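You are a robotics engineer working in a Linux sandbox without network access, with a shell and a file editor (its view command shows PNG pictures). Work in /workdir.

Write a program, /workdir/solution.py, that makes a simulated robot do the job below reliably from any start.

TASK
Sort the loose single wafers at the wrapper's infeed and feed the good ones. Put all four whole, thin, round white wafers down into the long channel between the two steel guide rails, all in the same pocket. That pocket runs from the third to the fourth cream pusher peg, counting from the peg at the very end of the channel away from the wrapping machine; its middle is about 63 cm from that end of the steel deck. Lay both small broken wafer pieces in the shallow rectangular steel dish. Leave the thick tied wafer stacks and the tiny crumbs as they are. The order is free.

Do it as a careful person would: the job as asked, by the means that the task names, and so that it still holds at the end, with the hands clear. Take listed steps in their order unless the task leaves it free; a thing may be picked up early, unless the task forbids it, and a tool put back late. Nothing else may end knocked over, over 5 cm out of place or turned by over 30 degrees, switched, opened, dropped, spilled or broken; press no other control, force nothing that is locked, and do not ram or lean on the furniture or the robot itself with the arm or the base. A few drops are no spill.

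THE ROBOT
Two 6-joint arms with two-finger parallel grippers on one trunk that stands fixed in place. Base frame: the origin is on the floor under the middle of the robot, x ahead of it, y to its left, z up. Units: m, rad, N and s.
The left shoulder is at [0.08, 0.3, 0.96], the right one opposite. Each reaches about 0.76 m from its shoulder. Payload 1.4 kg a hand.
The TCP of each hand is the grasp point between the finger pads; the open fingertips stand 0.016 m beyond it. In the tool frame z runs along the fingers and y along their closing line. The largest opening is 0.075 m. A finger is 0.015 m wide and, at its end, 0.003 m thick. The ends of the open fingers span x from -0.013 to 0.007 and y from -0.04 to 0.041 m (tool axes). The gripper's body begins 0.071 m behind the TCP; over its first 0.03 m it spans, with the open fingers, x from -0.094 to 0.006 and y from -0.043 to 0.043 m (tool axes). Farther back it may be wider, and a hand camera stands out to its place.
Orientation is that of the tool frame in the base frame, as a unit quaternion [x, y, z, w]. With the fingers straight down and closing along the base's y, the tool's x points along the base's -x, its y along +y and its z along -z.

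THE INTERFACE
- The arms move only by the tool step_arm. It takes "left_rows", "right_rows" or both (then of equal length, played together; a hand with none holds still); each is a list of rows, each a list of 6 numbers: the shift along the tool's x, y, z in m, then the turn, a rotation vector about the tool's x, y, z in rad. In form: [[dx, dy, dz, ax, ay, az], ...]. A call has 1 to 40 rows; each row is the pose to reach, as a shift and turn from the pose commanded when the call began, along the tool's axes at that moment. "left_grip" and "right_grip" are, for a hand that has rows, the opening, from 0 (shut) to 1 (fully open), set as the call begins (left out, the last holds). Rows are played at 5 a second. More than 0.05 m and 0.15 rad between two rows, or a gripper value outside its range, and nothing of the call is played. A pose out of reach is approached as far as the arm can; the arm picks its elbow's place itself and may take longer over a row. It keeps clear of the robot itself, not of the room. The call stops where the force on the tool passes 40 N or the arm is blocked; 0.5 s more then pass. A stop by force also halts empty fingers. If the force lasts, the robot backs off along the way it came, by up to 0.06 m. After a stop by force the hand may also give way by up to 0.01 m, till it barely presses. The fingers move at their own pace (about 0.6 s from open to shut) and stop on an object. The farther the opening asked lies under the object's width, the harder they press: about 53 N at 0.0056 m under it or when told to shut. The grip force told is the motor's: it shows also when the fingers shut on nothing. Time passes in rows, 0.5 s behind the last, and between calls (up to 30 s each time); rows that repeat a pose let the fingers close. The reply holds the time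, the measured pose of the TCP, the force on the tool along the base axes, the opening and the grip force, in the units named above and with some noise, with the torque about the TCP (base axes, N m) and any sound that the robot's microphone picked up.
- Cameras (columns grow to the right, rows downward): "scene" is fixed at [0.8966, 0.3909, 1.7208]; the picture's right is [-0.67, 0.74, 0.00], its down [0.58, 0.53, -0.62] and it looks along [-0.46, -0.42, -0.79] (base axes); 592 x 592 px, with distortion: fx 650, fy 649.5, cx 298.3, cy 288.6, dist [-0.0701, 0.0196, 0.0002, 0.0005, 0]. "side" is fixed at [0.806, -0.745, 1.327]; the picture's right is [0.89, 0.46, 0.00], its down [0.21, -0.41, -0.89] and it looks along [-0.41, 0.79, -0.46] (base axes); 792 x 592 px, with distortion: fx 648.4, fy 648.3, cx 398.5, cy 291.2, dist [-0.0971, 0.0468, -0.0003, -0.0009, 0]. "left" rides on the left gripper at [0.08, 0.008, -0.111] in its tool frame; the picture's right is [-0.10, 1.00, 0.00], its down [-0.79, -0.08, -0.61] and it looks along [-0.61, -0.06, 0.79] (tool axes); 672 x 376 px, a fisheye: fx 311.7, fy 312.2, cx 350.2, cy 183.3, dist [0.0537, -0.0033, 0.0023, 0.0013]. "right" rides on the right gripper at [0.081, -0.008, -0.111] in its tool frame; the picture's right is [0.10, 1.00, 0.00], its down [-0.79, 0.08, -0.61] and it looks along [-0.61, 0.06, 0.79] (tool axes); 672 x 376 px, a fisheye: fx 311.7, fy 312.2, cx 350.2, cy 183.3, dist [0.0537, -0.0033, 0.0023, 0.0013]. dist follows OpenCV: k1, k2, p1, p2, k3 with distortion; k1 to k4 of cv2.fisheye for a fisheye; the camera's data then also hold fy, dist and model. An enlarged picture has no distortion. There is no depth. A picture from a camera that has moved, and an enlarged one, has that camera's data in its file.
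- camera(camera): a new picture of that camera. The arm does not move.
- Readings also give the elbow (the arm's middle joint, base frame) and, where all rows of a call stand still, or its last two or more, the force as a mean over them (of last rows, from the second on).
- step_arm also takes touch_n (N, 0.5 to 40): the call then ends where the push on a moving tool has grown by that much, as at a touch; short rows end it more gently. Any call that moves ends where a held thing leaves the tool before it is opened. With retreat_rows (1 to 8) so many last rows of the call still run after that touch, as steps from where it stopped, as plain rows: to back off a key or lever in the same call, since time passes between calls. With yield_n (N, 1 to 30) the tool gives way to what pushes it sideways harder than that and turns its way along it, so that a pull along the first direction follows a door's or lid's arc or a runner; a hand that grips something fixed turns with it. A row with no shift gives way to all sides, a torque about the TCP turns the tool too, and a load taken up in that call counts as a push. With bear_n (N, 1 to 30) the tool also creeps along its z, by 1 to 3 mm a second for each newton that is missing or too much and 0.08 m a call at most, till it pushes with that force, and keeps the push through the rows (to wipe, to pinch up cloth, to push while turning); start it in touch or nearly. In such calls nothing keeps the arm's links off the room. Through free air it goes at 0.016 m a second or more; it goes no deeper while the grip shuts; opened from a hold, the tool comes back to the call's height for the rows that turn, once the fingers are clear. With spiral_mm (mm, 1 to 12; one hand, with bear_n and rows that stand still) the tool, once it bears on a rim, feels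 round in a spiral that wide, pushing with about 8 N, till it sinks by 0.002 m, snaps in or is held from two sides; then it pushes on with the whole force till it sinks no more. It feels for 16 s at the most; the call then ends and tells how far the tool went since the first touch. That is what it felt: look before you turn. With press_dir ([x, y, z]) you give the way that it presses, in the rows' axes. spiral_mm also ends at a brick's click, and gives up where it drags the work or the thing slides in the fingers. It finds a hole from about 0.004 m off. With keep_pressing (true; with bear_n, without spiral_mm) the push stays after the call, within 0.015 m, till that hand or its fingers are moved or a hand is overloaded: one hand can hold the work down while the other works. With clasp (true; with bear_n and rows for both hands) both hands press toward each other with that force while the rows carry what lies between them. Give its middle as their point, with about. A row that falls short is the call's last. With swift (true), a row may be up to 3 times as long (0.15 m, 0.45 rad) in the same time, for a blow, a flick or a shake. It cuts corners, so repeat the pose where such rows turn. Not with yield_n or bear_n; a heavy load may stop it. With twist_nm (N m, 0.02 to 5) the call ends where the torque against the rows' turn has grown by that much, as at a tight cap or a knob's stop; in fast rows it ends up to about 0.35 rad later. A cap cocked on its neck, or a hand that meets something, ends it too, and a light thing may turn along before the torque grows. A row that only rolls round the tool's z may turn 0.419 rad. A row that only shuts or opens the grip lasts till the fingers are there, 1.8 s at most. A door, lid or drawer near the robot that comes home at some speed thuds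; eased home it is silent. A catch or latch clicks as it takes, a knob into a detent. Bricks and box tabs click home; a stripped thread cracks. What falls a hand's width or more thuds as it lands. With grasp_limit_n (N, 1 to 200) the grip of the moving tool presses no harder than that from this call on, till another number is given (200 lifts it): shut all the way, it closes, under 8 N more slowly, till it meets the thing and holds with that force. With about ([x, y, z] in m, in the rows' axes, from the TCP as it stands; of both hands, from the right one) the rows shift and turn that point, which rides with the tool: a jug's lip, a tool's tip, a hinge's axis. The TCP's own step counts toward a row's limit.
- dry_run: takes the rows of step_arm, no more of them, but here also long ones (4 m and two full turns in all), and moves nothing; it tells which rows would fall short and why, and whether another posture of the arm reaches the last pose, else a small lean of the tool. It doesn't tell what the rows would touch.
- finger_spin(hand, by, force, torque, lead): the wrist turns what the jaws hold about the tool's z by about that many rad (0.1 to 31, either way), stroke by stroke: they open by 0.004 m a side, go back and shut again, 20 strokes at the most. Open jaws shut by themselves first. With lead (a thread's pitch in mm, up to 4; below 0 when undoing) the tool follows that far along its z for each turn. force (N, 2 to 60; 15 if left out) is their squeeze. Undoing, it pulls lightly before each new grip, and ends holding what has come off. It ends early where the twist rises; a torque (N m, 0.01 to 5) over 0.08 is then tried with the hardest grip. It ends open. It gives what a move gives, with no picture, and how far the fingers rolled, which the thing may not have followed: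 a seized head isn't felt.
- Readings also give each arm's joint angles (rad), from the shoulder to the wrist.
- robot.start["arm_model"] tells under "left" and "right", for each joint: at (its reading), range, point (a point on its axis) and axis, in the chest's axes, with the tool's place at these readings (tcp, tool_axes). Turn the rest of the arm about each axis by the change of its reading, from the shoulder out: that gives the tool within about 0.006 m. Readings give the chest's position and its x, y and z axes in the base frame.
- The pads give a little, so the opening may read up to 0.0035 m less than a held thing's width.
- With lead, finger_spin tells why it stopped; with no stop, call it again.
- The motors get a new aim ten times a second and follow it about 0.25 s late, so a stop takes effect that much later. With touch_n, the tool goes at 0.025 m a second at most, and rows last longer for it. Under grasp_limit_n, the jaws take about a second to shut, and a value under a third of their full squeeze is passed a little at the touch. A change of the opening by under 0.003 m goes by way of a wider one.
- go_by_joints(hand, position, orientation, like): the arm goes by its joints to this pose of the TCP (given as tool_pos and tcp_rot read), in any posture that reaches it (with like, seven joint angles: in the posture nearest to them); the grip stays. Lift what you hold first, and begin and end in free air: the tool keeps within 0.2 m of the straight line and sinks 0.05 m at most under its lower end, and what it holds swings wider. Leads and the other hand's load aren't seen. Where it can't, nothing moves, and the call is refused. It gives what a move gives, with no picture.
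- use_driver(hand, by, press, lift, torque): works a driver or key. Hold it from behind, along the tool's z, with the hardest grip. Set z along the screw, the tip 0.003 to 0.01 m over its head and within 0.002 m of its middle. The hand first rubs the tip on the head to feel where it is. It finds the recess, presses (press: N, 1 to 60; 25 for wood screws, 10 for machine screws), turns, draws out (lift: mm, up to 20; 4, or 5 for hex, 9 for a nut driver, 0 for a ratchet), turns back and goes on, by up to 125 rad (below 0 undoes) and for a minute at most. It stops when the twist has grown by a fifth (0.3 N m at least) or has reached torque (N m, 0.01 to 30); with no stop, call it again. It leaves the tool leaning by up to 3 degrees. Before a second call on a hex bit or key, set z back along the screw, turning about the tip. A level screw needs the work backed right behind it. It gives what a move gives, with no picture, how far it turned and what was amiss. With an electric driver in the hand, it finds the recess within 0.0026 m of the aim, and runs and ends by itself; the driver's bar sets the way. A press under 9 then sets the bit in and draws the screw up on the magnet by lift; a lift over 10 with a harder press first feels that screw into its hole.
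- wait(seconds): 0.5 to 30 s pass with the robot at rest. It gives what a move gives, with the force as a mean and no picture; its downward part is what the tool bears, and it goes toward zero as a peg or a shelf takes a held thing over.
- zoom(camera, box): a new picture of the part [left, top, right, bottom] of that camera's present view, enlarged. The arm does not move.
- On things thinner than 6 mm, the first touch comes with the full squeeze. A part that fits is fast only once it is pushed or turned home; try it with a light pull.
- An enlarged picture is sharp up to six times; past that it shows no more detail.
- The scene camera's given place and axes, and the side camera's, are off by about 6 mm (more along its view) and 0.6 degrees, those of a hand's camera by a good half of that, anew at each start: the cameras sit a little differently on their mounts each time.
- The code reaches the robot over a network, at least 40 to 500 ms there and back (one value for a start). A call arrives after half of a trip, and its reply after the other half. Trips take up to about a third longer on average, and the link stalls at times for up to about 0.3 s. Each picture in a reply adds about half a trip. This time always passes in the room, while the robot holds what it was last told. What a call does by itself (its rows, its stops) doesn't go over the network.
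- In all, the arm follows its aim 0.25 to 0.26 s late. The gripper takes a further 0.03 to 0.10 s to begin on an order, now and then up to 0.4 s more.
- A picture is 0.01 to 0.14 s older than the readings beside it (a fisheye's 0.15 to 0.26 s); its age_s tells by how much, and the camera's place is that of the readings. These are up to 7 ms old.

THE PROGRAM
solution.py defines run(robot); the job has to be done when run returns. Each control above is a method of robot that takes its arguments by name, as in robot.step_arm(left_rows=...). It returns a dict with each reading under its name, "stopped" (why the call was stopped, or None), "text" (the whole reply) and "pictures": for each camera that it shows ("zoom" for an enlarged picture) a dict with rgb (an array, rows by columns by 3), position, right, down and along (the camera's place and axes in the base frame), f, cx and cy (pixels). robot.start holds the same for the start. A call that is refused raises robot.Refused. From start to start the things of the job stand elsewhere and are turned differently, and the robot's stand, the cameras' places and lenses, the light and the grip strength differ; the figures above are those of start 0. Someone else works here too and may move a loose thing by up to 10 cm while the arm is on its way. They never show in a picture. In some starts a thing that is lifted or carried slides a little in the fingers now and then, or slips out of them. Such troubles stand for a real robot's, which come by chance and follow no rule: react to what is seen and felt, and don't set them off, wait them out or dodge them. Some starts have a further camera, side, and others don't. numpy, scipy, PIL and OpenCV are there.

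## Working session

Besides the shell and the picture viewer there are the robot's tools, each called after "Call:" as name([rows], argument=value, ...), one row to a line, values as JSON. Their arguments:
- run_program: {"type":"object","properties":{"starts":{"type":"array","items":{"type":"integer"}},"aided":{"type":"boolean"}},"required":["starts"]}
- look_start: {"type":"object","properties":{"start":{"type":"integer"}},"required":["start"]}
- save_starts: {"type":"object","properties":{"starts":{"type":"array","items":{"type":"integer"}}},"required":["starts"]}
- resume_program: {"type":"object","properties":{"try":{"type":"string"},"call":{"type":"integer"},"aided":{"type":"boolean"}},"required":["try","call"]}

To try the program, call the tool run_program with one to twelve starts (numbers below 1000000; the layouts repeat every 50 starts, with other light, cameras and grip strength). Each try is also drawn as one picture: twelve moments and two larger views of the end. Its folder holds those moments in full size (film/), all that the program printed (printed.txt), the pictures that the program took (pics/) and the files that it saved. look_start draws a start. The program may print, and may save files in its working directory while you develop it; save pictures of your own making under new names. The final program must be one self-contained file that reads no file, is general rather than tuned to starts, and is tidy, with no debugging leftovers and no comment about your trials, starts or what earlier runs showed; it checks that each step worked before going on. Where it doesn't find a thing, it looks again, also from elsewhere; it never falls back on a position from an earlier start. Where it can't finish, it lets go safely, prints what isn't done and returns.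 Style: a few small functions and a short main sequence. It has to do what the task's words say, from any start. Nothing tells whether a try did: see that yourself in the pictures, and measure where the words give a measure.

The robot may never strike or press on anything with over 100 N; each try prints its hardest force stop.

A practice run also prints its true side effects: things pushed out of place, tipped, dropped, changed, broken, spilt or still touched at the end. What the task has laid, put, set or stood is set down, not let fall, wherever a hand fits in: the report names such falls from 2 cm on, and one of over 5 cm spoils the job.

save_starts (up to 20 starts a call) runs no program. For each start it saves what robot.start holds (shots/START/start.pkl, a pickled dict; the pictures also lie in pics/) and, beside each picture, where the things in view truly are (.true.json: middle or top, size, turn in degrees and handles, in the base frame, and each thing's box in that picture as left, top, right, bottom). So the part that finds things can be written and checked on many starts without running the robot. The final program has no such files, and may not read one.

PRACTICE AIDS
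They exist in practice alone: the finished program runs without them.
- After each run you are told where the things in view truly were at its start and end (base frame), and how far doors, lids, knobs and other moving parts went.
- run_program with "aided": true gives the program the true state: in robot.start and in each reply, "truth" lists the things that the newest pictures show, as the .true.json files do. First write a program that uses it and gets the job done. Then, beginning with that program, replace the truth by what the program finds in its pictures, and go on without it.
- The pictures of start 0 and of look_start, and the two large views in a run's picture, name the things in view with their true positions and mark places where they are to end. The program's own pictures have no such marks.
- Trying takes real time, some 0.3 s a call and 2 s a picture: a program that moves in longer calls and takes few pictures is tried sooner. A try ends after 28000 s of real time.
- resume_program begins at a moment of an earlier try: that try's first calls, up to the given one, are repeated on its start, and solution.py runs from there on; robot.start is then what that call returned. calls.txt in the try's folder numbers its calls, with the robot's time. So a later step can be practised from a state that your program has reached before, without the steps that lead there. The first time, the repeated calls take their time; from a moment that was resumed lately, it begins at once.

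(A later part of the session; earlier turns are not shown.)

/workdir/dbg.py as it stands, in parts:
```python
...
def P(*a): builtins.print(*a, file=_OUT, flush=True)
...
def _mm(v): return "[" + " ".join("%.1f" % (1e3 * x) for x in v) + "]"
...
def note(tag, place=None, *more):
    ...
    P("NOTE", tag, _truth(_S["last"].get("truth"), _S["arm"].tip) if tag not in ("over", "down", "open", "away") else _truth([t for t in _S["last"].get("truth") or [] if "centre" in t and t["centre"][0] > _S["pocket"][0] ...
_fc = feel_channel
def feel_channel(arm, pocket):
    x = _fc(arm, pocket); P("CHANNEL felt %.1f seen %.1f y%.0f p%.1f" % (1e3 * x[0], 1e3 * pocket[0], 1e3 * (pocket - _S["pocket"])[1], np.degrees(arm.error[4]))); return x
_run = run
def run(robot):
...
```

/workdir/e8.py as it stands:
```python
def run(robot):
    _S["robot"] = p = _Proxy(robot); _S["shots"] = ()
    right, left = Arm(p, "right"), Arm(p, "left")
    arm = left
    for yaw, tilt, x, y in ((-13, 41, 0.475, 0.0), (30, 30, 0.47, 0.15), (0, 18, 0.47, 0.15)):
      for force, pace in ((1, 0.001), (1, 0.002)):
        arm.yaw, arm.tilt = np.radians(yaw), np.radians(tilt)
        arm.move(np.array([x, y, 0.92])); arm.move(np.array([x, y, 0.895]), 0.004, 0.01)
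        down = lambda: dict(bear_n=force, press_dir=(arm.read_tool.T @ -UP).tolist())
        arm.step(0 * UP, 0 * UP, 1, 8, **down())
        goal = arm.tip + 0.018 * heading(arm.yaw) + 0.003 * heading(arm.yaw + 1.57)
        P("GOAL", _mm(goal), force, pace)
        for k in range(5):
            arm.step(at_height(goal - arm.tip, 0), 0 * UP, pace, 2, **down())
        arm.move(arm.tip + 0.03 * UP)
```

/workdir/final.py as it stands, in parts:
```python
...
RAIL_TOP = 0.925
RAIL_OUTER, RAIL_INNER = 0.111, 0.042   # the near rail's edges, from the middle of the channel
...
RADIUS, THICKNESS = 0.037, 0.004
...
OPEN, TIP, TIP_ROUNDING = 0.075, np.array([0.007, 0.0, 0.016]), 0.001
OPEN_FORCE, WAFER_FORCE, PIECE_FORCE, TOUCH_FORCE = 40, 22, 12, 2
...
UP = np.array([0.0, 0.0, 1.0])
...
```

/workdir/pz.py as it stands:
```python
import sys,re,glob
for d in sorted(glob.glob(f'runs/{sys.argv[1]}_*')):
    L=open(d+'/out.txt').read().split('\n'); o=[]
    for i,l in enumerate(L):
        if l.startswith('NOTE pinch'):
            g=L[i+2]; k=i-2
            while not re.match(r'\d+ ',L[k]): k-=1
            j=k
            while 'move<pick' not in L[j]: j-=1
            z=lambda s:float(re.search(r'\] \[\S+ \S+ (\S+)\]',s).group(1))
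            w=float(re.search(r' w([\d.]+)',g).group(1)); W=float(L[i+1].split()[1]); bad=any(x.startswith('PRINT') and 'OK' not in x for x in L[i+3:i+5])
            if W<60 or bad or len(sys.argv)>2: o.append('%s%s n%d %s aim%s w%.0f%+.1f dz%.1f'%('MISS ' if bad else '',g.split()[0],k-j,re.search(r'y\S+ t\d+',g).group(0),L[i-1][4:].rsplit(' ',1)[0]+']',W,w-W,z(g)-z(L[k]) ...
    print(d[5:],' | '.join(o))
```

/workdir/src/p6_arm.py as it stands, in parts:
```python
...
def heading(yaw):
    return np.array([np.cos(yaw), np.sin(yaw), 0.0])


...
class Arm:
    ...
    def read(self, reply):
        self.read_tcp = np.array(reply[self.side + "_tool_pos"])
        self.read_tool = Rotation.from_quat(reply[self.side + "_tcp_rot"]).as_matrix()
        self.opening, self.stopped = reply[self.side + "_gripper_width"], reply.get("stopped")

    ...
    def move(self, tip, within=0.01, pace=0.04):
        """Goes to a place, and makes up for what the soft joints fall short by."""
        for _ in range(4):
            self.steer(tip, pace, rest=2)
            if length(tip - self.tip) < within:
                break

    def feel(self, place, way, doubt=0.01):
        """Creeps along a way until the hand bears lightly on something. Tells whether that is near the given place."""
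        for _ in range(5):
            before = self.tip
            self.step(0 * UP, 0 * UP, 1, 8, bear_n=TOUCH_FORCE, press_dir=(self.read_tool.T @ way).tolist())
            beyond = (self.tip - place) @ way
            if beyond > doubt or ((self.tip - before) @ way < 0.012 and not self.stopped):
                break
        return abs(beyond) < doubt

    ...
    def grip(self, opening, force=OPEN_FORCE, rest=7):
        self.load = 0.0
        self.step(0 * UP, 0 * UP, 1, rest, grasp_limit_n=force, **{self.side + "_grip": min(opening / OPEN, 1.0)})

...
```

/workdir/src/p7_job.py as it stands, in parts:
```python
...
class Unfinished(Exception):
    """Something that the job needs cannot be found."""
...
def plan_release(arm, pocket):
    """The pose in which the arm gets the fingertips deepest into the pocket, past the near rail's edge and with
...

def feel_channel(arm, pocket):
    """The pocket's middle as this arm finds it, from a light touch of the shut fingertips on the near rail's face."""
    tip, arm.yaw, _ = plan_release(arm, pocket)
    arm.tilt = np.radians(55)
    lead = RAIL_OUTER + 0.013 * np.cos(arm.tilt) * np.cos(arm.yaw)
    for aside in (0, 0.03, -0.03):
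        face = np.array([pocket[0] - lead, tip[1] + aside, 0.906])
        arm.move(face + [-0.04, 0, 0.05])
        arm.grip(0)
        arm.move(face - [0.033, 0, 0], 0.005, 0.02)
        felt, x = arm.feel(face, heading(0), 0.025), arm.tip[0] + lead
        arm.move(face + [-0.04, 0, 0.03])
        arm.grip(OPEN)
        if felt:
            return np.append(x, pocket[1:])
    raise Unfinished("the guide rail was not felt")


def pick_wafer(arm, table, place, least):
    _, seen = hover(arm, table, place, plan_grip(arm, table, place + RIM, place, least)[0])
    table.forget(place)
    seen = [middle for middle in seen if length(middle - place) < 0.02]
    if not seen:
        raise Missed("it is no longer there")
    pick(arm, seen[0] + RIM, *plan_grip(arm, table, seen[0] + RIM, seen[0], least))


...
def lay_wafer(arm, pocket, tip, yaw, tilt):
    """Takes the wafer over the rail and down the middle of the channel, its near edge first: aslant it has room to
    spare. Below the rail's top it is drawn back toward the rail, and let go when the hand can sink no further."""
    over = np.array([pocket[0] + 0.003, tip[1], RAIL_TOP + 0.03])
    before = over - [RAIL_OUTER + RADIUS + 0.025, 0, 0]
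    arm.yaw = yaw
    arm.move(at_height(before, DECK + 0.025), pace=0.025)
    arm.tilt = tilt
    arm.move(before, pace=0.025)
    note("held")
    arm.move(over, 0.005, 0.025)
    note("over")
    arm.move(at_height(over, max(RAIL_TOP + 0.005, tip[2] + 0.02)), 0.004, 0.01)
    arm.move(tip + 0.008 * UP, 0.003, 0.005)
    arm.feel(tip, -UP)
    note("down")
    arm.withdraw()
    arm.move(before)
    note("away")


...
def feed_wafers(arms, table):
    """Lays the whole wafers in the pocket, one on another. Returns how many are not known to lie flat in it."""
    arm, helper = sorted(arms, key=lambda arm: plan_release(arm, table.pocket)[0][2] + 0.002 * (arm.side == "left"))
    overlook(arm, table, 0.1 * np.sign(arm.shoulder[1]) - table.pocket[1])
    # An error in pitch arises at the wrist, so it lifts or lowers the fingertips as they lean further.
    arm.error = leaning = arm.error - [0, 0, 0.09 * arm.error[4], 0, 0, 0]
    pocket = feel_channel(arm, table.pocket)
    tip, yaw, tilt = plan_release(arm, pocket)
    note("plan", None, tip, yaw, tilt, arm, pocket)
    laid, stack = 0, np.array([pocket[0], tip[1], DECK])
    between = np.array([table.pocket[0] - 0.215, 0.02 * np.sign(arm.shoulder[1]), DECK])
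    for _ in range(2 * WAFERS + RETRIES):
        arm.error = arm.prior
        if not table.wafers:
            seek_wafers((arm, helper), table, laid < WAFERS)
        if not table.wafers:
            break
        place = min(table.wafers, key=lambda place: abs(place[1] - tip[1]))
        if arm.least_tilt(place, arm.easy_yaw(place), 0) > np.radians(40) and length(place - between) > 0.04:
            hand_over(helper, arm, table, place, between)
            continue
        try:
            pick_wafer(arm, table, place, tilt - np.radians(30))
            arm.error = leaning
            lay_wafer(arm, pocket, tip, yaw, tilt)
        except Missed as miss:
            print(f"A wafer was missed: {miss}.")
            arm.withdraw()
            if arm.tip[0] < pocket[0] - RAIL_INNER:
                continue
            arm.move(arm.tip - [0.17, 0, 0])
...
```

```bash
cd /workdir && python3 sm.py 035; python3 tS.py 035; for s in 12 26; do grep -A14 -m1 "NOTE held" runs/035_start$s/out.txt | cut -c1-150 | sed 's/move<lay_wafer/lay/'; done
```

```text
035_start111 386 L31.0 L31.5 f749.7 s746.6 y3 p-1.1 left [-8.0 45.0 29.7] [-6. 63.] L72.4 D(-5,40,30 t34) F.98 L72.3 D(-6,40,30 t34) F.96 L72.2 L72.3 D(-6,40,30 t32) F1.00 L72.9 L72.4 D(-6,41,31 t27) F.94 F.96 <386 Done>
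035_start12 311 L27.6 L31.2 f752.7 s753.4 y-1 p-5.1 right [-14.0 -45.0 40.5] [18. 67.] L72.0 D(-19,-60,65 t29) F1.00 <153 wafer: it is no longer there.> L72.3 D(-19,-58,63 t25) F.97 L72.4 D(-20,-55,49 t3) F.90 L72.1 D(-18,-59,65 t29) F1.00 F1.00 <311 Done>
035_start23 461 <33 piece: the fingers did not get it.> L30.9 <87 grip<withdraw DISH[1.0 3.0 0.0]> <107 piece: the fingers did not get it.> L31.0 f750.6 s752.5 y-3 p1.6 left [-8.0 45.0 30.6] [-9. 63.] L72.3 D(-6,47,33 t32) F1.00 L72.9 D(-6,46,33 t33) F1.00 L72.1 L72.4 D(-8,48,33 t34) F1.00 L72.7 L72.9 D(-6,46,33 t31) F1.00 F1.00 <461 Done>
035_start26 359 L31.4 L31.9 <104 grip<withdraw DISH[1.0 2.0 0.0]> f753.8 s751.7 y-4 p-3.2 right [-14.0 -45.0 32.3] [ 3. 64.] L72.1 D(-16,-54,37 t52) F1.00 L72.4 D(-14,-54,40 t46) F.97 L72.3 D(-20,-56,39 t60) F1.00 L72.6 D(-16,-54,40 t50) F.95 F.95 <359 Done>
035_start28 378 L30.9 L31.4 f748.6 s747.4 y1 p-0.2 left [-8.0 45.0 29.7] [-6. 63.] L72.8 D(-2,46,32 t32) F.82 <153 wafer: it is no longer there.> L72.2 D(-2,46,32 t31) F.98 L72.1 L72.2 D(-2,45,30 t31) F.90 L72.7 L72.3 D(0,45,32 t29) F.84 F.84 <378 Done>
035_start111 l [-2.  6.  6.] [-1.8 -1.1  7.5] - | - | n2 x-1 z-2..-1 | n21 x-2 z-3..-1 | n7 x-2 z-2..-1
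035_start12  r [-6. 10. 18.] [-3.4 -5.1  2.7] n34 x-4 z-4..20 | - | - | - | -
035_start23  l [ 1.  0. -2.] [1.6 1.6 1.3] - | n12 x0 z-2..0 | n21 x-0 z-2..1 | - | -
035_start26  r [-1.  4. 11.] [-1.6 -3.2 -4.9] n18 x-0 z-1..2 | n22 x-3 z-1..2 | - | - | -
035_start28  l [-4. -0.  3.] [-0.6 -0.2 -2. ] - | - | n1 x-1 z0..0 | n24 x-1 z-4..1 | n3 x-0 z-2..-0
NOTE held s[-5.6 -7.2 8.5] t30 tip [585.6 -117.8 947.5] w72.0
136 r lay by[169 -1 6] [754.9 -117.8 971.6] y18 t75 r-0.4 w72.0 F[6 3 3] s[-9.9 -8.2 19.4] t40  
137 r lay by[1 -1 -16] [754.6 -118.5 957.8] y18 t74 r-0.3 w72.0 F[0 1 1] s[-13.6 -9.5 9.2] t37  
NOTE over s[-9.0 -55.0 87.0] t37 tip [754.6 -118.5 957.8] w72.0
138 r lay by[1 0 -17] [755.2 -119.7 937.4] y18 t72 r-0.1 w72.0 F[-1 -1 1] s[-13.2 -9.3 8.6] t35  
139 r lay by[-16 1 -8] [751.8 -117.7 935.3] y18 t71 r-0.0 w72.0 F[6 1 -1] s[-11.8 -12.3 8.7] t35  
140 r lay by[-12 -1 -6] [743.4 -120.8 938.3] y18 t69 r-0.1 w72.0 F[-6 -2 -1] s[-10.4 -12.2 8.7] t32  
141 r lay by[-4 2 -10] [741.1 -120.7 937.8] y18 t69 r-0.1 w72.0 F[7 1 2] s[-9.1 -12.3 8.2] t32  
142 r lay by[-2 2 -9] [740.5 -120.3 937.6] y18 t68 r-0.3 w72.0 F[3 -1 3] s[-9.5 -12.7 8.4] t31  
143 r feel<lay_wafer by[0 0 0] [739.5 -120.2 936.2] y18 t69 r-0.3 w72.0 F[5 0 4] s[-8.5 -12.8 8.8] t29  
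NOTE down s[-19.0 -60.0 65.0] t29 tip [739.5 -120.2 936.2] w72.0
144 r grip<withdraw by[0 0 0] [731.2 -120.6 921.2] y18 t66 r-0.0 w75.0 F[-2 -2 3] s[20.8 -10.4 -39.2] t0  
145 r move<withdraw by[0 0 33] [728.2 -120.7 923.6] y18 t64 r0.2 w75.1 F[3 0 -1] s[23.8 -10.3 -41.6] t0  
146 r move<withdraw by[2 0 31] [722.5 -118.2 939.2] y19 t64 r0.5 w75.1 F[2 1 -1]   
147 r move<withdraw by[8 -2 15] [729.6 -118.8 956.2] y18 t67 r0.3 w75.1 F[7 2 0]   
NOTE held s[-5.8 -3.3 2.8] t28 tip [584.8 -120.7 945.2] w72.1
148 r lay by[170 -1 8] [757.6 -120.4 981.9] y3 t74 r0.5 w72.1 F[2 1 2] s[-9.6 -1.6 5.1] t39  
149 r lay by[0 -1 -26] [755.0 -122.3 946.6] y3 t70 r-0.4 w72.1 F[-7 -2 0] s[-9.0 -1.7 4.4] t36  
150 r lay by[2 0 8] [756.3 -122.5 951.0] y3 t70 r-0.3 w72.1 F[-8 -2 0] s[-9.3 -1.5 4.0] t36  
NOTE over s[-3.0 -51.0 75.0] t36 tip [756.3 -122.5 951.0] w72.1
151 r lay by[1 1 -19] [757.0 -122.2 938.5] y3 t70 r-0.1 w72.1 F[-5 -1 0] s[-9.0 -1.8 4.5] t35  
152 r lay by[0 0 -6] [757.1 -121.4 930.0] y3 t69 r-0.1 w72.1 F[-3 0 1] s[-9.1 -2.6 4.0] t35  
153 r lay by[-16 0 -9] [747.8 -121.4 916.8] y3 t66 r0.6 w72.1 F[10 2 0] s[-6.8 -3.6 3.2] t33  
154 r lay by[-8 0 4] [744.4 -121.0 920.8] y3 t66 r0.8 w72.4 F[8 2 -1] s[-6.4 -4.0 3.2] t40  
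155 r lay by[-4 -1 0] [741.2 -121.4 924.2] y3 t65 r0.4 w72.4 F[10 2 0] s[-5.2 -3.6 2.8] t47  
156 r lay by[-1 0 -4] [740.3 -121.1 924.4] y3 t65 r0.3 w72.4 F[10 3 0] s[-5.3 -4.9 3.6] t48  
157 r feel<lay_wafer by[0 0 0] [738.7 -122.6 913.1] y3 t66 r0.3 w72.4 F[8 3 2] s[-4.7 -4.4 3.9] t52  
NOTE down s[-16.0 -54.0 37.0] t52 tip [738.7 -122.6 913.1] w72.4
158 r grip<withdraw by[0 0 0] [738.8 -123.5 913.1] y3 t66 r0.2 w74.9 F[7 2 2] s[11.2 -5.5 -31.1] t0  
159 r move<withdraw by[0 0 42] [727.8 -127.3 920.6] y3 t61 r-1.5 w74.9 F[5 1 0] s[22.2 -1.7 -38.6] t0  
```

```bash
cd /workdir
python3 - <<'E'
s=open('src/p7_job.py').read()
a=s.index("def feel_channel"); b=s.index("def pick_wafer")
s=s[:a]+'''def feel_rail(arm, pocket):
    """The arm's error when it leans into the pocket, from light touches on the near rail's top and outer face."""
    tip, arm.yaw, _ = plan_release(arm, pocket)
    arm.tilt, arm.error = np.radians(55), arm.error * [1, 0, 1, 1, 1, 1]
    for y in tip[1] + np.array([0, 0.03, -0.03]):
        top = np.array([pocket[0] - 0.07, y, RAIL_TOP + TIP_ROUNDING])
        face = np.array([pocket[0] - RAIL_OUTER - 0.013 * np.cos(arm.tilt) * np.cos(arm.yaw), y, 0.906])
        arm.move(top + 0.05 * UP)
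        arm.grip(0)
        arm.move(top + 0.03 * UP, 0.005, 0.02)
        if not arm.feel(top, -UP, 0.025):
            continue
        arm.error[2] += top[2] - arm.tip[2]
        for place in (top + 0.03 * UP, face + [-0.04, 0, 0.04]):
            arm.move(place)
        arm.move(face - [0.033, 0, 0], 0.005, 0.02)
        felt, miss = arm.feel(face, heading(0), 0.025), face[0] - arm.tip[0]
        arm.move(face + [-0.04, 0, 0.04])
        if felt:
            arm.grip(OPEN)
            return arm.error + [miss, 0, 0, 0, 0, 0]
    raise Unfinished("the guide rail was not felt")


'''+s[b:]
s=s.replace('''    arm.feel(tip, -UP)
    note("down")''','''    if not arm.feel(tip, -UP):   # its edge rests on something: a firmer push turns it in the fingers
        arm.feel(tip, -UP, force=3 * TOUCH_FORCE)
    note("down")''')
s=s.replace('''    # An error in pitch arises at the wrist, so it lifts or lowers the fingertips as they lean further.
    arm.error = leaning = arm.error - [0, 0, 0.09 * arm.error[4], 0, 0, 0]
    pocket = feel_channel(arm, table.pocket)
    tip, yaw, tilt = plan_release(arm, pocket)
''','''    pocket = table.pocket
    arm.error = leaning = feel_rail(arm, pocket)
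    tip, yaw, tilt = plan_release(arm, pocket)
    slant = np.arccos((RAIL_INNER - 0.002 - pocket[0] + tip[0]) / RADIUS)   # at which a wafer just clears the rail
''').replace("pick_wafer(arm, table, place, tilt - np.radians(30))","pick_wafer(arm, table, place, max(tilt - slant, np.radians(22)))")
s=s.replace("np.array([table.pocket[0] - 0.215, 0.02","np.array([pocket[0] - 0.215, 0.02")
open('src/p7_job.py','w').write(s)
s=open('src/p6_arm.py').read()
s=s.replace("def feel(self, place, way, doubt=0.01):","def feel(self, place, way, doubt=0.01, force=TOUCH_FORCE):").replace("bear_n=TOUCH_FORCE","bear_n=force")
open('src/p6_arm.py','w').write(s)
d=open('dbg.py').read()
a=d.index("_fc = feel_channel"); b=d.index("_run = run")
d=d[:a]+'''_fc = feel_rail
def feel_rail(arm, pocket):
    e = arm.error.copy(); x = _fc(arm, pocket); P("CHANNEL pk%s e%s>%s p%.1f" % (_mm((pocket - _S["pocket"])[:2]), _mm(e[[0, 2]]), _mm(x[[0, 2]]), np.degrees(x[4]))); return x
'''+d[b:]
open('dbg.py','w').write(d)
E
./build.sh; python3 tp.py 2>/dev/null | head -0; python3 pz.py 033; python3 pz.py 035
```

```text
902 final.py
033_start11 43 n11 y-51 t19 aim[-0.7 -0.9] w32-0.7 dz-0.3 | 93 n24 y-12 t19 aim[1.0 0.0] w32-0.7 dz-0.1
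033_start12 30 n2 y-60 t20 aim[1.1 1.8] w32-4.7 dz-0.1 | 64 n5 y23 t32 aim[-1.1 1.6] w32-0.1 dz-0.5 | MISS 330 n13 y-0 t34 aim[-1.1 -1.0] w74-9.0 dz0.2 | MISS 358 n8 y-1 t36 aim[-0.8 -1.3] w74-8.7 dz0.1 | MISS 426 n43 y-1 t37 aim[-7.0 -0.1] w74-9.0 dz0.1 | MISS 516 n45 y-2 t34 aim[-1.0 0.6] w74-8.8 dz0.3
033_start19 MISS 86 n45 y-56 t19 aim[1.4 0.9] w32-7.3 dz0.0 | MISS 148 n34 y-60 t20 aim[1.3 -1.4] w32-9.1 dz0.8 | 198 n26 y-31 t19 aim[-0.2 -1.1] w31-0.4 dz-0.1 | 267 n35 y24 t19 aim[-1.0 -2.2] w32-0.6 dz-0.5
033_start5 44 n13 y52 t18 aim[0.1 0.0] w32-1.3 dz-0.5 | 72 n2 y34 t19 aim[0.0 1.5] w32-0.4 dz-0.2
033_start61 43 n13 y-52 t18 aim[0.1 -1.3] w32-1.3 dz-0.2 | 79 n7 y-21 t18 aim[-1.1 1.0] w32-0.2 dz-0.1
035_start111 30 n2 y-51 t19 aim[-0.5 2.3] w32-0.6 dz0.0 | 82 n18 y-16 t18 aim[-1.1 0.4] w31+0.3 dz-0.1
035_start12 35 n2 y-57 t21 aim[0.0 1.4] w32-4.3 dz-0.3 | 62 n2 y27 t36 aim[0.7 -1.2] w32-0.8 dz0.0
035_start23 MISS 33 n2 y-61 t19 aim[-0.3 -1.6] w32-9.0 dz-0.5 | 78 n20 y-41 t18 aim[-0.9 -0.9] w31-0.5 dz0.0 | MISS 107 n1 y-65 t18 aim[-1.3 -1.3] w32-7.2 dz0.3 | 134 n6 y48 t18 aim[1.1 0.9] w31-0.4 dz0.0
035_start26 44 n8 y33 t31 aim[0.4 1.7] w33-1.8 dz-1.1 | 96 n21 y25 t36 aim[-0.7 -0.3] w33-0.7 dz-0.9
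035_start28 39 n11 y-5 t19 aim[0.1 1.7] w32-0.7 dz-0.1 | 84 n14 y35 t22 aim[-0.9 -0.8] w34-2.6 dz0.0
```

Call:
run_program(starts=[12,76,9,24], aided=true)

```text
start 12: the program ran to its end; ended at 589 s after 392 calls; force stops 0; side effects: single sago wafer was let fall 3 cm into its place; single sago wafer was let fall 3 cm into its place; single sago wafer was let fall 3 cm into its place; single sago wafer was let fall 3 cm into its place; picture: runs/036_start12/film.png
truly, at the start (base frame, m): broken wafer middle [0.553, 0.062, 0.882], turned 90.0 degrees; wafer dish top [0.555, 0.298, 0.883], turned 90.0 degrees; broken wafer middle [0.558, 0.149, 0.882], turned -178.0 degrees; single sago wafer middle [0.555, -0.022, 0.882], turned 90.0 degrees; tail feed pocket top [0.75, -0.073, 0.88], turned 90.0 degrees; single sago wafer middle [0.555, -0.112, 0.882], turned 90.0 degrees; single sago wafer middle [0.555, -0.202, 0.882], turned 90.0 degrees; single sago wafer middle [0.541, -0.312, 0.882], turned -132.0 degrees; steel wafer dish middle [0.555, 0.298, 0.892], turned 90.0 degrees; medium tied wafer stack middle [0.55, 0.6, 0.917], turned 90.0 degrees; fanned tied wafer stack middle [0.75, 0.304, 0.916], turned 90.0 degrees; chain pusher middle [0.75, 0.25, 0.882], slid to -0.0 (shut -0.104, open 0.004); chain carrier middle [0.746, -0.277, 0.794], slid to 0.0 (shut -0.363, open 1.749); chain pusher middle [0.75, -0.395, 0.882], slid to -0.0 (shut -0.104, open 0.004); chain carrier middle [0.746, -0.395, 0.794], slid to 0.0 (shut -0.244, open 1.868); chain pusher middle [0.75, -0.18, 0.882], slid to -0.0 (shut -0.104, open 0.004)
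truly, at the end (base frame, m): broken wafer middle [0.555, 0.263, 0.886], turned 60.0 degrees; wafer dish top [0.556, 0.298, 0.883], turned 90.0 degrees; broken wafer middle [0.554, 0.331, 0.886], turned -127.0 degrees; single sago wafer middle [0.753, -0.139, 0.891], turned 96.0 degrees; tail feed pocket top [0.75, -0.073, 0.88], turned 90.0 degrees; single sago wafer middle [0.75, -0.107, 0.882], turned 97.0 degrees; single sago wafer middle [0.752, -0.093, 0.887], turned 106.0 degrees; single sago wafer middle [0.752, -0.11, 0.896], turned -122.0 degrees; steel wafer dish middle [0.556, 0.298, 0.892], turned 90.0 degrees; medium tied wafer stack middle [0.55, 0.6, 0.917], turned 90.0 degrees; fanned tied wafer stack middle [0.75, 0.304, 0.916], turned 90.0 degrees; chain pusher middle [0.75, -0.395, 0.882], slid to -0.0 (shut -0.104, open 0.004); chain pusher middle [0.75, 0.25, 0.882], slid to -0.0 (shut -0.104, open 0.004); chain pusher middle [0.75, -0.181, 0.882], slid to -0.0 (shut -0.104, open 0.004); chain pusher middle [0.75, 0.465, 0.882], slid to -0.0 (shut -0.104, open 0.004); chain carrier middle [0.746, -0.277, 0.794], slid to 0.0 (shut -0.363, open 1.749)
truly, parts that move: chain pusher slides from -104 (shut) to 4 (open) mm: -0 at the start, -0 to -0 on the way, -0 at the end; chain carrier slides from -363 (shut) to 1749 (open) mm: 0 at the start, 0 to 0 on the way, 0 at the end; chain carrier slides from -244 (shut) to 1868 (open) mm: 0 at the start, 0 to 0 on the way, 0 at the end; sliding guide rail slides from 0 (shut) to 30 (open) mm: 0 at the start, 0 to 0 on the way, 0 at the end; chain carrier slides from -148 (shut) to 1965 (open) mm: 0 at the start, 0 to 0 on the way, 0 at the end
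A piece was missed: the fingers did not get it.
A wafer was missed: it left the fingers.
Done: the whole wafers lie in the pocket and the broken pieces in the dish.

start 76: the program ran to its end; ended at 930 s after 536 calls; force stops 0; side effects: single sago wafer was let fall 2 cm into its place; single sago wafer was let fall 3 cm into its place; picture: runs/036_start76/film.png
truly, at the start (base frame, m): broken wafer middle [0.542, 0.031, 0.882], turned -72.0 degrees; wafer dish top [0.555, 0.28, 0.883], turned 90.0 degrees; broken wafer middle [0.552, 0.098, 0.882], turned 96.0 degrees; single sago wafer middle [0.555, -0.04, 0.882], turned 90.0 degrees; tail feed pocket top [0.75, -0.073, 0.88], turned 90.0 degrees; single sago wafer middle [0.555, -0.13, 0.882], turned 90.0 degrees; single sago wafer middle [0.555, -0.22, 0.882], turned 90.0 degrees; single sago wafer middle [0.555, -0.31, 0.882], turned 90.0 degrees; steel wafer dish middle [0.555, 0.28, 0.892], turned 90.0 degrees; medium tied wafer stack middle [0.55, 0.6, 0.917], turned 90.0 degrees; fanned tied wafer stack middle [0.75, 0.304, 0.916], turned 90.0 degrees; chain pusher middle [0.75, 0.25, 0.882], slid to -0.0 (shut -0.104, open 0.004); chain carrier middle [0.746, 0.25, 0.794], slid to 0.0 (shut -0.89, open 1.223); chain carrier middle [0.746, -0.277, 0.794], slid to 0.0 (shut -0.363, open 1.749); chain pusher middle [0.75, -0.395, 0.882], slid to -0.0 (shut -0.104, open 0.004); chain pusher middle [0.75, -0.18, 0.882], slid to -0.0 (shut -0.104, open 0.004)
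truly, at the end (base frame, m): broken wafer middle [0.606, 0.06, 0.882], turned 122.0 degrees; wafer dish top [0.555, 0.282, 0.883], turned 90.0 degrees; broken wafer middle [0.61, 0.157, 0.882], turned 58.0 degrees; single sago wafer middle [0.753, -0.119, 0.887], turned 82.0 degrees; tail feed pocket top [0.75, -0.073, 0.88], turned 90.0 degrees; single sago wafer middle [0.747, -0.118, 0.882], turned 84.0 degrees; single sago wafer middle [0.747, -0.121, 0.891], turned 86.0 degrees; single sago wafer middle [0.752, -0.119, 0.896], turned 98.0 degrees; steel wafer dish middle [0.555, 0.282, 0.892], turned 90.0 degrees; medium tied wafer stack middle [0.55, 0.6, 0.917], turned 90.0 degrees; fanned tied wafer stack middle [0.75, 0.304, 0.916], turned 90.0 degrees; chain pusher middle [0.75, 0.25, 0.882], slid to -0.0 (shut -0.104, open 0.004); chain pusher middle [0.75, -0.395, 0.882], slid to -0.0 (shut -0.104, open 0.004); chain pusher middle [0.75, -0.18, 0.882], slid to -0.0 (shut -0.104, open 0.004); chain pusher middle [0.75, 0.465, 0.882], slid to -0.0 (shut -0.104, open 0.004)
truly, parts that move: chain pusher slides from -104 (shut) to 4 (open) mm: -0 at the start, -0 to -0 on the way, -0 at the end; chain carrier slides from -890 (shut) to 1223 (open) mm: 0 at the start, 0 to 0 on the way, 0 at the end; chain carrier slides from -363 (shut) to 1749 (open) mm: 0 at the start, 0 to 0 on the way, 0 at the end; chain carrier slides from -793 (shut) to 1320 (open) mm: 0 at the start, 0 to 0 on the way, 0 at the end; chain carrier slides from -675 (shut) to 1438 (open) mm: 0 at the start, 0 to 0 on the way, 0 at the end; chain carrier slides from -578 (shut) to 1534 (open) mm: 0 at the start, 0 to 0 on the way, 0 at the end; chain carrier slides from -460 (shut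) to 1653 (open) mm: 0 at the start, 0 to 0 on the way, 0 at the end; sliding guide rail slides from 0 (shut) to 30 (open) mm: 0 at the start, 0 to 0 on the way, 0 at the end
A piece was missed: the fingers did not get it.
A piece was missed: the fingers did not get it.
A piece was missed: it is no longer there.
A piece was missed: the fingers did not get it.
A piece was missed: it is no longer there.
A piece was missed: the fingers did not get it.
A piece was missed: the fingers did not get it.
A piece was missed: the fingers did not get it.
A piece was missed: it is out of reach.
A piece was missed: it is no longer there.
Not done: 2 of the broken pieces may not be in the dish.

start 9: the program ran to its end; ended at 497 s after 336 calls; force stops 0; side effects: none; picture: runs/036_start9/film.png
truly, at the start (base frame, m): broken wafer middle [0.545, 0.049, 0.882], turned 92.0 degrees; wafer dish top [0.555, 0.296, 0.883], turned 90.0 degrees; broken wafer middle [0.536, 0.115, 0.882], turned 172.0 degrees; single sago wafer middle [0.555, -0.024, 0.882], turned 90.0 degrees; tail feed pocket top [0.75, -0.073, 0.88], turned 90.0 degrees; single sago wafer middle [0.555, -0.114, 0.882], turned 90.0 degrees; single sago wafer middle [0.555, -0.204, 0.882], turned 90.0 degrees; single sago wafer middle [0.543, -0.319, 0.882], turned 36.0 degrees; steel wafer dish middle [0.555, 0.296, 0.892], turned 90.0 degrees; medium tied wafer stack middle [0.55, 0.6, 0.917], turned 90.0 degrees; fanned tied wafer stack middle [0.75, 0.304, 0.916], turned 90.0 degrees; chain carrier middle [0.746, -0.277, 0.794], slid to 0.0 (shut -0.363, open 1.749); chain pusher middle [0.75, 0.25, 0.882], slid to -0.0 (shut -0.104, open 0.004); chain pusher middle [0.75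, -0.395, 0.882], slid to -0.0 (shut -0.104, open 0.004); chain carrier middle [0.746, 0.25, 0.794], slid to 0.0 (shut -0.89, open 1.223); wafer crumb middle [0.729, 0.15, 0.881], turned 115.0 degrees
truly, at the end (base frame, m): broken wafer middle [0.529, 0.269, 0.886], turned 78.0 degrees; wafer dish top [0.555, 0.297, 0.883], turned 90.0 degrees; broken wafer middle [0.559, 0.341, 0.886], turned -148.0 degrees; single sago wafer middle [0.749, -0.118, 0.891], turned 81.0 degrees; tail feed pocket top [0.75, -0.073, 0.88], turned 90.0 degrees; single sago wafer middle [0.753, -0.122, 0.882], turned 82.0 degrees; single sago wafer middle [0.753, -0.116, 0.887], turned 83.0 degrees; single sago wafer middle [0.752, -0.12, 0.896], turned 37.0 degrees; steel wafer dish middle [0.555, 0.297, 0.892], turned 90.0 degrees; medium tied wafer stack middle [0.55, 0.6, 0.917], turned 90.0 degrees; fanned tied wafer stack middle [0.75, 0.304, 0.916], turned 90.0 degrees; chain pusher middle [0.75, 0.25, 0.882], slid to -0.0 (shut -0.104, open 0.004); chain pusher middle [0.75, -0.395, 0.882], slid to -0.0 (shut -0.104, open 0.004); chain pusher middle [0.75, -0.18, 0.882], slid to -0.0 (shut -0.104, open 0.004); wafer crumb middle [0.729, 0.15, 0.881], turned 115.0 degrees; chain pusher middle [0.75, 0.465, 0.882], slid to -0.0 (shut -0.104, open 0.004)
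truly, parts that move: chain carrier slides from -363 (shut) to 1749 (open) mm: 0 at the start, 0 to 0 on the way, 0 at the end; chain pusher slides from -104 (shut) to 4 (open) mm: -0 at the start, -0 to -0 on the way, -0 at the end; chain carrier slides from -890 (shut) to 1223 (open) mm: 0 at the start, 0 to 0 on the way, 0 at the end; chain carrier slides from -793 (shut) to 1320 (open) mm: 0 at the start, 0 to 0 on the way, 0 at the end; chain carrier slides from -460 (shut) to 1653 (open) mm: 0 at the start, 0 to 0 on the way, 0 at the end; chain carrier slides from -675 (shut) to 1438 (open) mm: 0 at the start, 0 to 0 on the way, 0 at the end; chain carrier slides from -578 (shut) to 1534 (open) mm: 0 at the start, 0 to 0 on the way, 0 at the end; sliding guide rail slides from 0 (shut) to 30 (open) mm: 0 at the start, 0 to 0 on the way, 0 at the end
Done: the whole wafers lie in the pocket and the broken pieces in the dish.

start 24: the program ran to its end; ended at 584 s after 316 calls; force stops 0; side effects: none; picture: runs/036_start24/film.png
truly, at the start (base frame, m): broken wafer middle [0.43, 0.083, 0.882], turned 17.0 degrees; wafer dish top [0.435, 0.367, 0.883], turned 85.0 degrees; broken wafer middle [0.423, 0.177, 0.882], turned 169.0 degrees; single sago wafer middle [0.441, 0.01, 0.882], turned 90.0 degrees; tail feed pocket top [0.65, -0.023, 0.88], turned 90.0 degrees; single sago wafer middle [0.441, -0.08, 0.882], turned 90.0 degrees; single sago wafer middle [0.441, -0.17, 0.882], turned 90.0 degrees; single sago wafer middle [0.442, -0.276, 0.882], turned 88.0 degrees; steel wafer dish middle [0.435, 0.367, 0.892], turned 85.0 degrees; chain pusher middle [0.65, 0.3, 0.882], slid to -0.0 (shut -0.104, open 0.004); chain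 pusher middle [0.65, -0.345, 0.882], slid to -0.0 (shut -0.104, open 0.004); fanned tied wafer stack middle [0.65, 0.354, 0.916], turned 90.0 degrees; chain carrier middle [0.646, -0.227, 0.794], slid to 0.0 (shut -0.363, open 1.749); chain carrier middle [0.646, 0.203, 0.794], slid to 0.0 (shut -0.793, open 1.32); chain carrier middle [0.646, 0.418, 0.794], slid to 0.0 (shut -1.008, open 1.104); chain carrier middle [0.646, -0.442, 0.794], slid to 0.0 (shut -0.148, open 1.965)
truly, at the end (base frame, m): broken wafer middle [0.427, 0.332, 0.886], turned 47.0 degrees; wafer dish top [0.435, 0.367, 0.883], turned 85.0 degrees; broken wafer middle [0.437, 0.389, 0.886], turned -142.0 degrees; single sago wafer middle [0.653, -0.03, 0.882], turned 73.0 degrees; tail feed pocket top [0.65, -0.023, 0.88], turned 90.0 degrees; single sago wafer middle [0.647, -0.028, 0.887], turned 75.0 degrees; single sago wafer middle [0.646, -0.032, 0.891], turned 80.0 degrees; single sago wafer middle [0.646, -0.031, 0.896], turned 87.0 degrees; steel wafer dish middle [0.435, 0.367, 0.892], turned 85.0 degrees; fanned tied wafer stack middle [0.65, 0.354, 0.916], turned 90.0 degrees; chain pusher middle [0.65, -0.345, 0.882], slid to -0.0 (shut -0.104, open 0.004); chain pusher middle [0.65, 0.3, 0.882], slid to -0.0 (shut -0.104, open 0.004); medium tied wafer stack middle [0.45, 0.65, 0.917], turned 90.0 degrees; chain pusher middle [0.65, -0.13, 0.882], slid to -0.0 (shut -0.104, open 0.004)
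truly, parts that move: chain pusher slides from -104 (shut) to 4 (open) mm: -0 at the start, -0 to -0 on the way, -0 at the end; chain carrier slides from -363 (shut) to 1749 (open) mm: 0 at the start, 0 to 0 on the way, 0 at the end; chain carrier slides from -793 (shut) to 1320 (open) mm: 0 at the start, 0 to 0 on the way, 0 at the end; chain carrier slides from -1008 (shut) to 1104 (open) mm: 0 at the start, 0 to 0 on the way, 0 at the end; chain carrier slides from -148 (shut) to 1965 (open) mm: 0 at the start, 0 to 0 on the way, 0 at the end; chain carrier slides from -460 (shut) to 1653 (open) mm: 0 at the start, 0 to 0 on the way, 0 at the end; chain carrier slides from -675 (shut) to 1438 (open) mm: 0 at the start, 0 to 0 on the way, 0 at the end; sliding guide rail slides from 0 (shut) to 30 (open) mm: 0 at the start, 0 to 0 on the way, 0 at the end
Done: the whole wafers lie in the pocket and the broken pieces in the dish.
```

```bash
cd /workdir; python3 pz.py 036; python3 sm.py 036 | head -120
```

```text
036_start12 MISS 73 n32 y-56 t21 aim[-1.8 -1.2] w32-8.9 dz-0.1 | 97 n2 y-64 t21 aim[-1.1 0.8] w31-3.1 dz0.0 | 155 n25 y27 t35 aim[0.8 0.5] w31-0.1 dz-0.1
036_start24 39 n9 y-41 t19 aim[-0.2 0.3] w32-1.6 dz-0.2 | 80 n12 y-27 t18 aim[-1.4 -0.9] w31-0.1 dz0.0
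036_start76 MISS 41 n5 y45 t42 aim[0.9 1.8] w31-9.1 dz-1.0 | MISS 83 n19 y46 t47 aim[-1.2 -0.5] w31-9.4 dz-0.9 | MISS 156 n11 y48 t50 aim[-0.3 1.6] w31-7.0 dz-0.7 | MISS 206 n18 y26 t36 aim[-1.4 -0.6] w33-9.0 dz-0.8 | MISS 251 n18 y22 t31 aim[-1.3 0.2] w32-8.2 dz-0.4 | MISS 283 n9 y23 t49 aim[-0.9 1.4] w31-8.8 dz-0.7
036_start9 54 n17 y-38 t25 aim[0.2 0.4] w31-0.7 dz-0.2 | 118 n30 y10 t38 aim[-1.1 0.5] w33-0.7 dz-0.4
036_start12 391 <73 piece: the fingers did not get it.> L28.3 L31.2 pk[2.9 0.5] e[-6.8 9.9]>[-5.8 22.9] p-5.2 right [-14.0 -45.0 40.5] [24. 67.] L72.3 D(-22,-44,48 t74) F1.00 L72.1 <288 move<lay_wafer in row 4 (right hand): the held thing left the tool; the com> <288 wafer: it left the fingers.> F.90 L72.8 <332 feel<lay_wafer in row 9 (right hand): the arm was blocked; the commanded po> D(-14,-52,57 t49) F.77 L72.0 D(-20,-41,51 t66) F.85 F.85 <391 Done>
036_start24 315 L30.7 L31.2 pk[0.5 2.8] e[2.2 -7.9]>[7.2 -21.6] p4.5 right [-8.0 0.0 21.2] [ 0. 55.] L72.7 D(-7,-9,24 t31) F1.00 L72.4 D(-1,-5,24 t28) F1.00 L72.4 D(-7,-8,24 t26) F.97 L72.7 D(-4,-8,24 t16) F1.00 F1.00 <315 Done>
036_start76 535 <41 piece: the fingers did not get it.> <83 piece: the fingers did not get it.> <122 piece: it is no longer there.> <126 move<withdraw DISH[0.0 2.0 0.0]> <156 piece: the fingers did not get it.> <166 piece: it is no longer there.> <206 piece: the fingers did not get it.> <251 piece: the fingers did not get it.> <283 piece: the fingers did not get it.> <294 piece: it is out of reach.> <304 piece: it is no longer there.> pk[1.3 0.0] e[-2.9 6.5]>[-3.2 13.0] p-3.2 right [-14.0 -45.0 33.3] [ 6. 64.] L72.1 D(-15,-47,36 t50) F.97 L72.0 D(-12,-47,40 t44) F1.00 L72.5 D(-13,-47,38 t51) F1.00 L72.6 D(-17,-47,42 t53) F1.00 F1.00 <535 Not done: 2 of the broken pieces may not be in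 the dish.>
036_start9 335 L30.7 L32.1 pk[0.7 -2.6] e[0.4 -0.6]>[2.5 -10.1] p3.1 right [-8.0 -45.0 25.4] [ 0. 60.] L72.3 D(-2,-50,27 t31) F.92 L72.1 D(0,-49,30 t32) F1.00 L72.3 D(3,-49,30 t33) F.90 L72.8 D(0,-48,28 t22) F.95 F.95 <335 Done>
```

```bash
cd /workdir; cat src/p6*.py
```

```text
# ---------------------------------------------------------------- moving

class Missed(Exception):
    """A thing was not where it had been seen, was not gripped, or left the fingers."""


def facing(yaw, tilt):
    """Tool axes with level jaws, the fingers leaning by tilt from straight down toward the heading yaw."""
    return turn(yaw * UP) @ turn([0, -tilt, 0]) @ np.diag([-1.0, 1.0, -1.0])


def heading(yaw):
    return np.array([np.cos(yaw), np.sin(yaw), 0.0])


def at_height(place, z):
    return np.append(place[:2], z)


class Arm:
    """An arm, steered by the lower corner of its fingertips and turned as its yaw and tilt say. Its readings are off
    by an error (a shift in the base's axes and a turn in the tool's), which is learnt from its pictures."""

    def __init__(self, robot, side):
        self.robot, self.side = robot, side
        self.shoulder = np.array([0.06, 0.3 if side == "left" else -0.3, 0.96])
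        self.error, self.prior, self.doubt = np.zeros(6), np.zeros(6), FIRST_DOUBT
        self.mount, self.open_views, self.learnt_twist = np.zeros(3), [], np.inf
        self.yaw, self.tilt, self.load = 0.0, 0.0, 0.0
        self.read(robot.start)
        self.home = self.tip

    def read(self, reply):
        self.read_tcp = np.array(reply[self.side + "_tool_pos"])
        self.read_tool = Rotation.from_quat(reply[self.side + "_tcp_rot"]).as_matrix()
        self.opening, self.stopped = reply[self.side + "_gripper_width"], reply.get("stopped")

    @property
    def tool(self):
        return self.read_tool @ turn(self.error[3:])

    @property
    def tip(self):
        return self.read_tcp + self.error[:3] + self.tool @ TIP

    @property
    def twist(self):
        """How far the hand is turned out of the arm's plane. The error changes with it."""
        return self.yaw - self.bearing(self.tip)

    def bearing(self, place):
        return np.arctan2(*(place - self.shoulder)[1::-1])

    def easy_yaw(self, place):
        return self.bearing(place) / 2

    def posture(self, tcp, tool):
        """How far the wrist is from the shoulder in a pose, and how far it is bent down."""
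        joint = tcp - tool @ [0.0438, 0, 0.1665] - self.shoulder
        link = np.arctan2(tool[2, 2], tool[:, 2] @ heading(np.arctan2(joint[1], joint[0])))
        out, up = length(joint[:2]) - 0.02 - 0.074 * np.cos(link), joint[2] - 0.074 * np.sin(link)
        span = np.hypot(out, up)
        return span, np.arctan2(up, out) - np.arccos(min((span ** 2 - 0.0062) / (0.504 * span), 1)) - link

    def reaches(self, tip, tool):
        """Whether the pose leaves the wrist short of its stop and the elbow short of straight. The larger the arm's
        error, the more bend the elbow has to keep for the readings to stay true."""
        tcp = tip - tool @ TIP - self.error[:3]
        span, bend = self.posture(tcp, tool @ turn(-self.error[3:]))
        return bend < 1.72 and span + 1.2 * abs(span - self.posture(tcp, tool)[0]) < 0.513

    def least_tilt(self, tip, yaw, least):
        """The least tilt, from the given one on, with which a place is reached; infinite if there is none."""
        tilts = np.arange(least, np.radians(78), np.radians(0.5))
        return next((tilt for tilt in tilts if self.reaches(tip, facing(yaw, tilt))), np.inf)

    def step(self, shift, spin, pace, rest, **options):
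        """Moves on from the last command by a shift and a turn in the base's axes, and checks that the load is held."""
        way = np.concatenate([self.read_tool.T @ shift, self.read_tool.T @ spin])
        count = int(min(max(length(shift) / pace, length(spin) / 0.12), 39 - rest)) + 1
        options[self.side + "_rows"] = [(way * min(1, (row + 1) / count)).tolist() for row in range(count + rest)]
        self.read(self.robot.step_arm(**options))
        if self.opening < self.load:
            self.load = 0.0
            raise Missed("it left the fingers")

    def steer(self, tip, pace=0.04, rest=1):
        """One step toward a place, with more tilt where the reach needs it."""
        tilt = self.least_tilt(tip, self.yaw, self.tilt)
        tool = facing(self.yaw, tilt if tilt < np.inf else self.tilt)
        spin = Rotation.from_matrix(tool @ self.tool.T).as_rotvec()
        self.step(tip - self.tip - (tool - self.tool) @ TIP, spin, pace, rest)

    def move(self, tip, within=0.01, pace=0.04):
        """Goes to a place, and makes up for what the soft joints fall short by."""
        for _ in range(4):
            self.steer(tip, pace, rest=2)
            if length(tip - self.tip) < within:
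                break

    def feel(self, place, way, doubt=0.01, force=TOUCH_FORCE):
        """Creeps along a way until the hand bears lightly on something. Tells whether that is near the given place."""
        for _ in range(5):
            before = self.tip
            self.step(0 * UP, 0 * UP, 1, 8, bear_n=force, press_dir=(self.read_tool.T @ way).tolist())
            beyond = (self.tip - place) @ way
            if beyond > doubt or ((self.tip - before) @ way < 0.012 and not self.stopped):
                break
        return abs(beyond) < doubt

    def glide(self, place):
        """Goes to a place on the surface that the fingertips rest on. They would jam on it, so they keep just clear."""
        self.steer(self.tip + 0.005 * UP)
        for _ in range(24):
            miss, height = at_height(place - self.tip, 0), self.tip[2] - place[2]
            if length(miss) < 0.0012:
                break
            stride = min(1, 0.004 / length(miss)) if 0.0005 < height < 0.0032 else 0
            self.steer(self.tip + stride * miss + (0.0018 - height) * UP)
        self.feel(place, -UP)

    def grip(self, opening, force=OPEN_FORCE, rest=7):
        self.load = 0.0
        self.step(0 * UP, 0 * UP, 1, rest, grasp_limit_n=force, **{self.side + "_grip": min(opening / OPEN, 1.0)})

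    def hold(self, width):
        """Closes to somewhat under a width, so that a miss pushes nothing far, and checks that the fingers stop short."""
        self.grip(width - 0.009, WAFER_FORCE if width > 0.06 else PIECE_FORCE, 12)
        if not width - 0.005 < self.opening < width + 0.005:
            raise Missed("the fingers did not get it")
        self.load = width - 0.0075

    def withdraw(self):
        """Lets go where the hand is, rises clear of the rails and the dish, and opens."""
        held = self.opening
        self.grip(held + 0.01)
        if self.opening < min(held + 0.005, OPEN - 0.0007):   # the jaws can stick on so short a way
            self.grip(held - 0.009)
            self.grip(held + 0.01)
        self.move(at_height(self.tip, max(self.tip[2], RAIL_TOP + 0.03)), pace=0.01)
        if self.opening < OPEN - 0.001:
            self.grip(OPEN)

    def picture(self):
        for _ in range(4):   # a picture is older than the readings, so the arm has to be at rest
            before = self.tip
            self.read(self.robot.wait(seconds=0.5))
            if length(self.tip - before) < 0.001:
                break
        picture = self.robot.camera(camera=self.side)["pictures"][self.side]
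        view = HandView(picture, self.read_tcp, self.read_tool)
        if len(self.open_views) < 3 and self.opening > OPEN - 0.001:
            self.open_views.append(view)
            self.mount = find_mount(self.open_views)
        return view.correct(self.error, self.mount)
```

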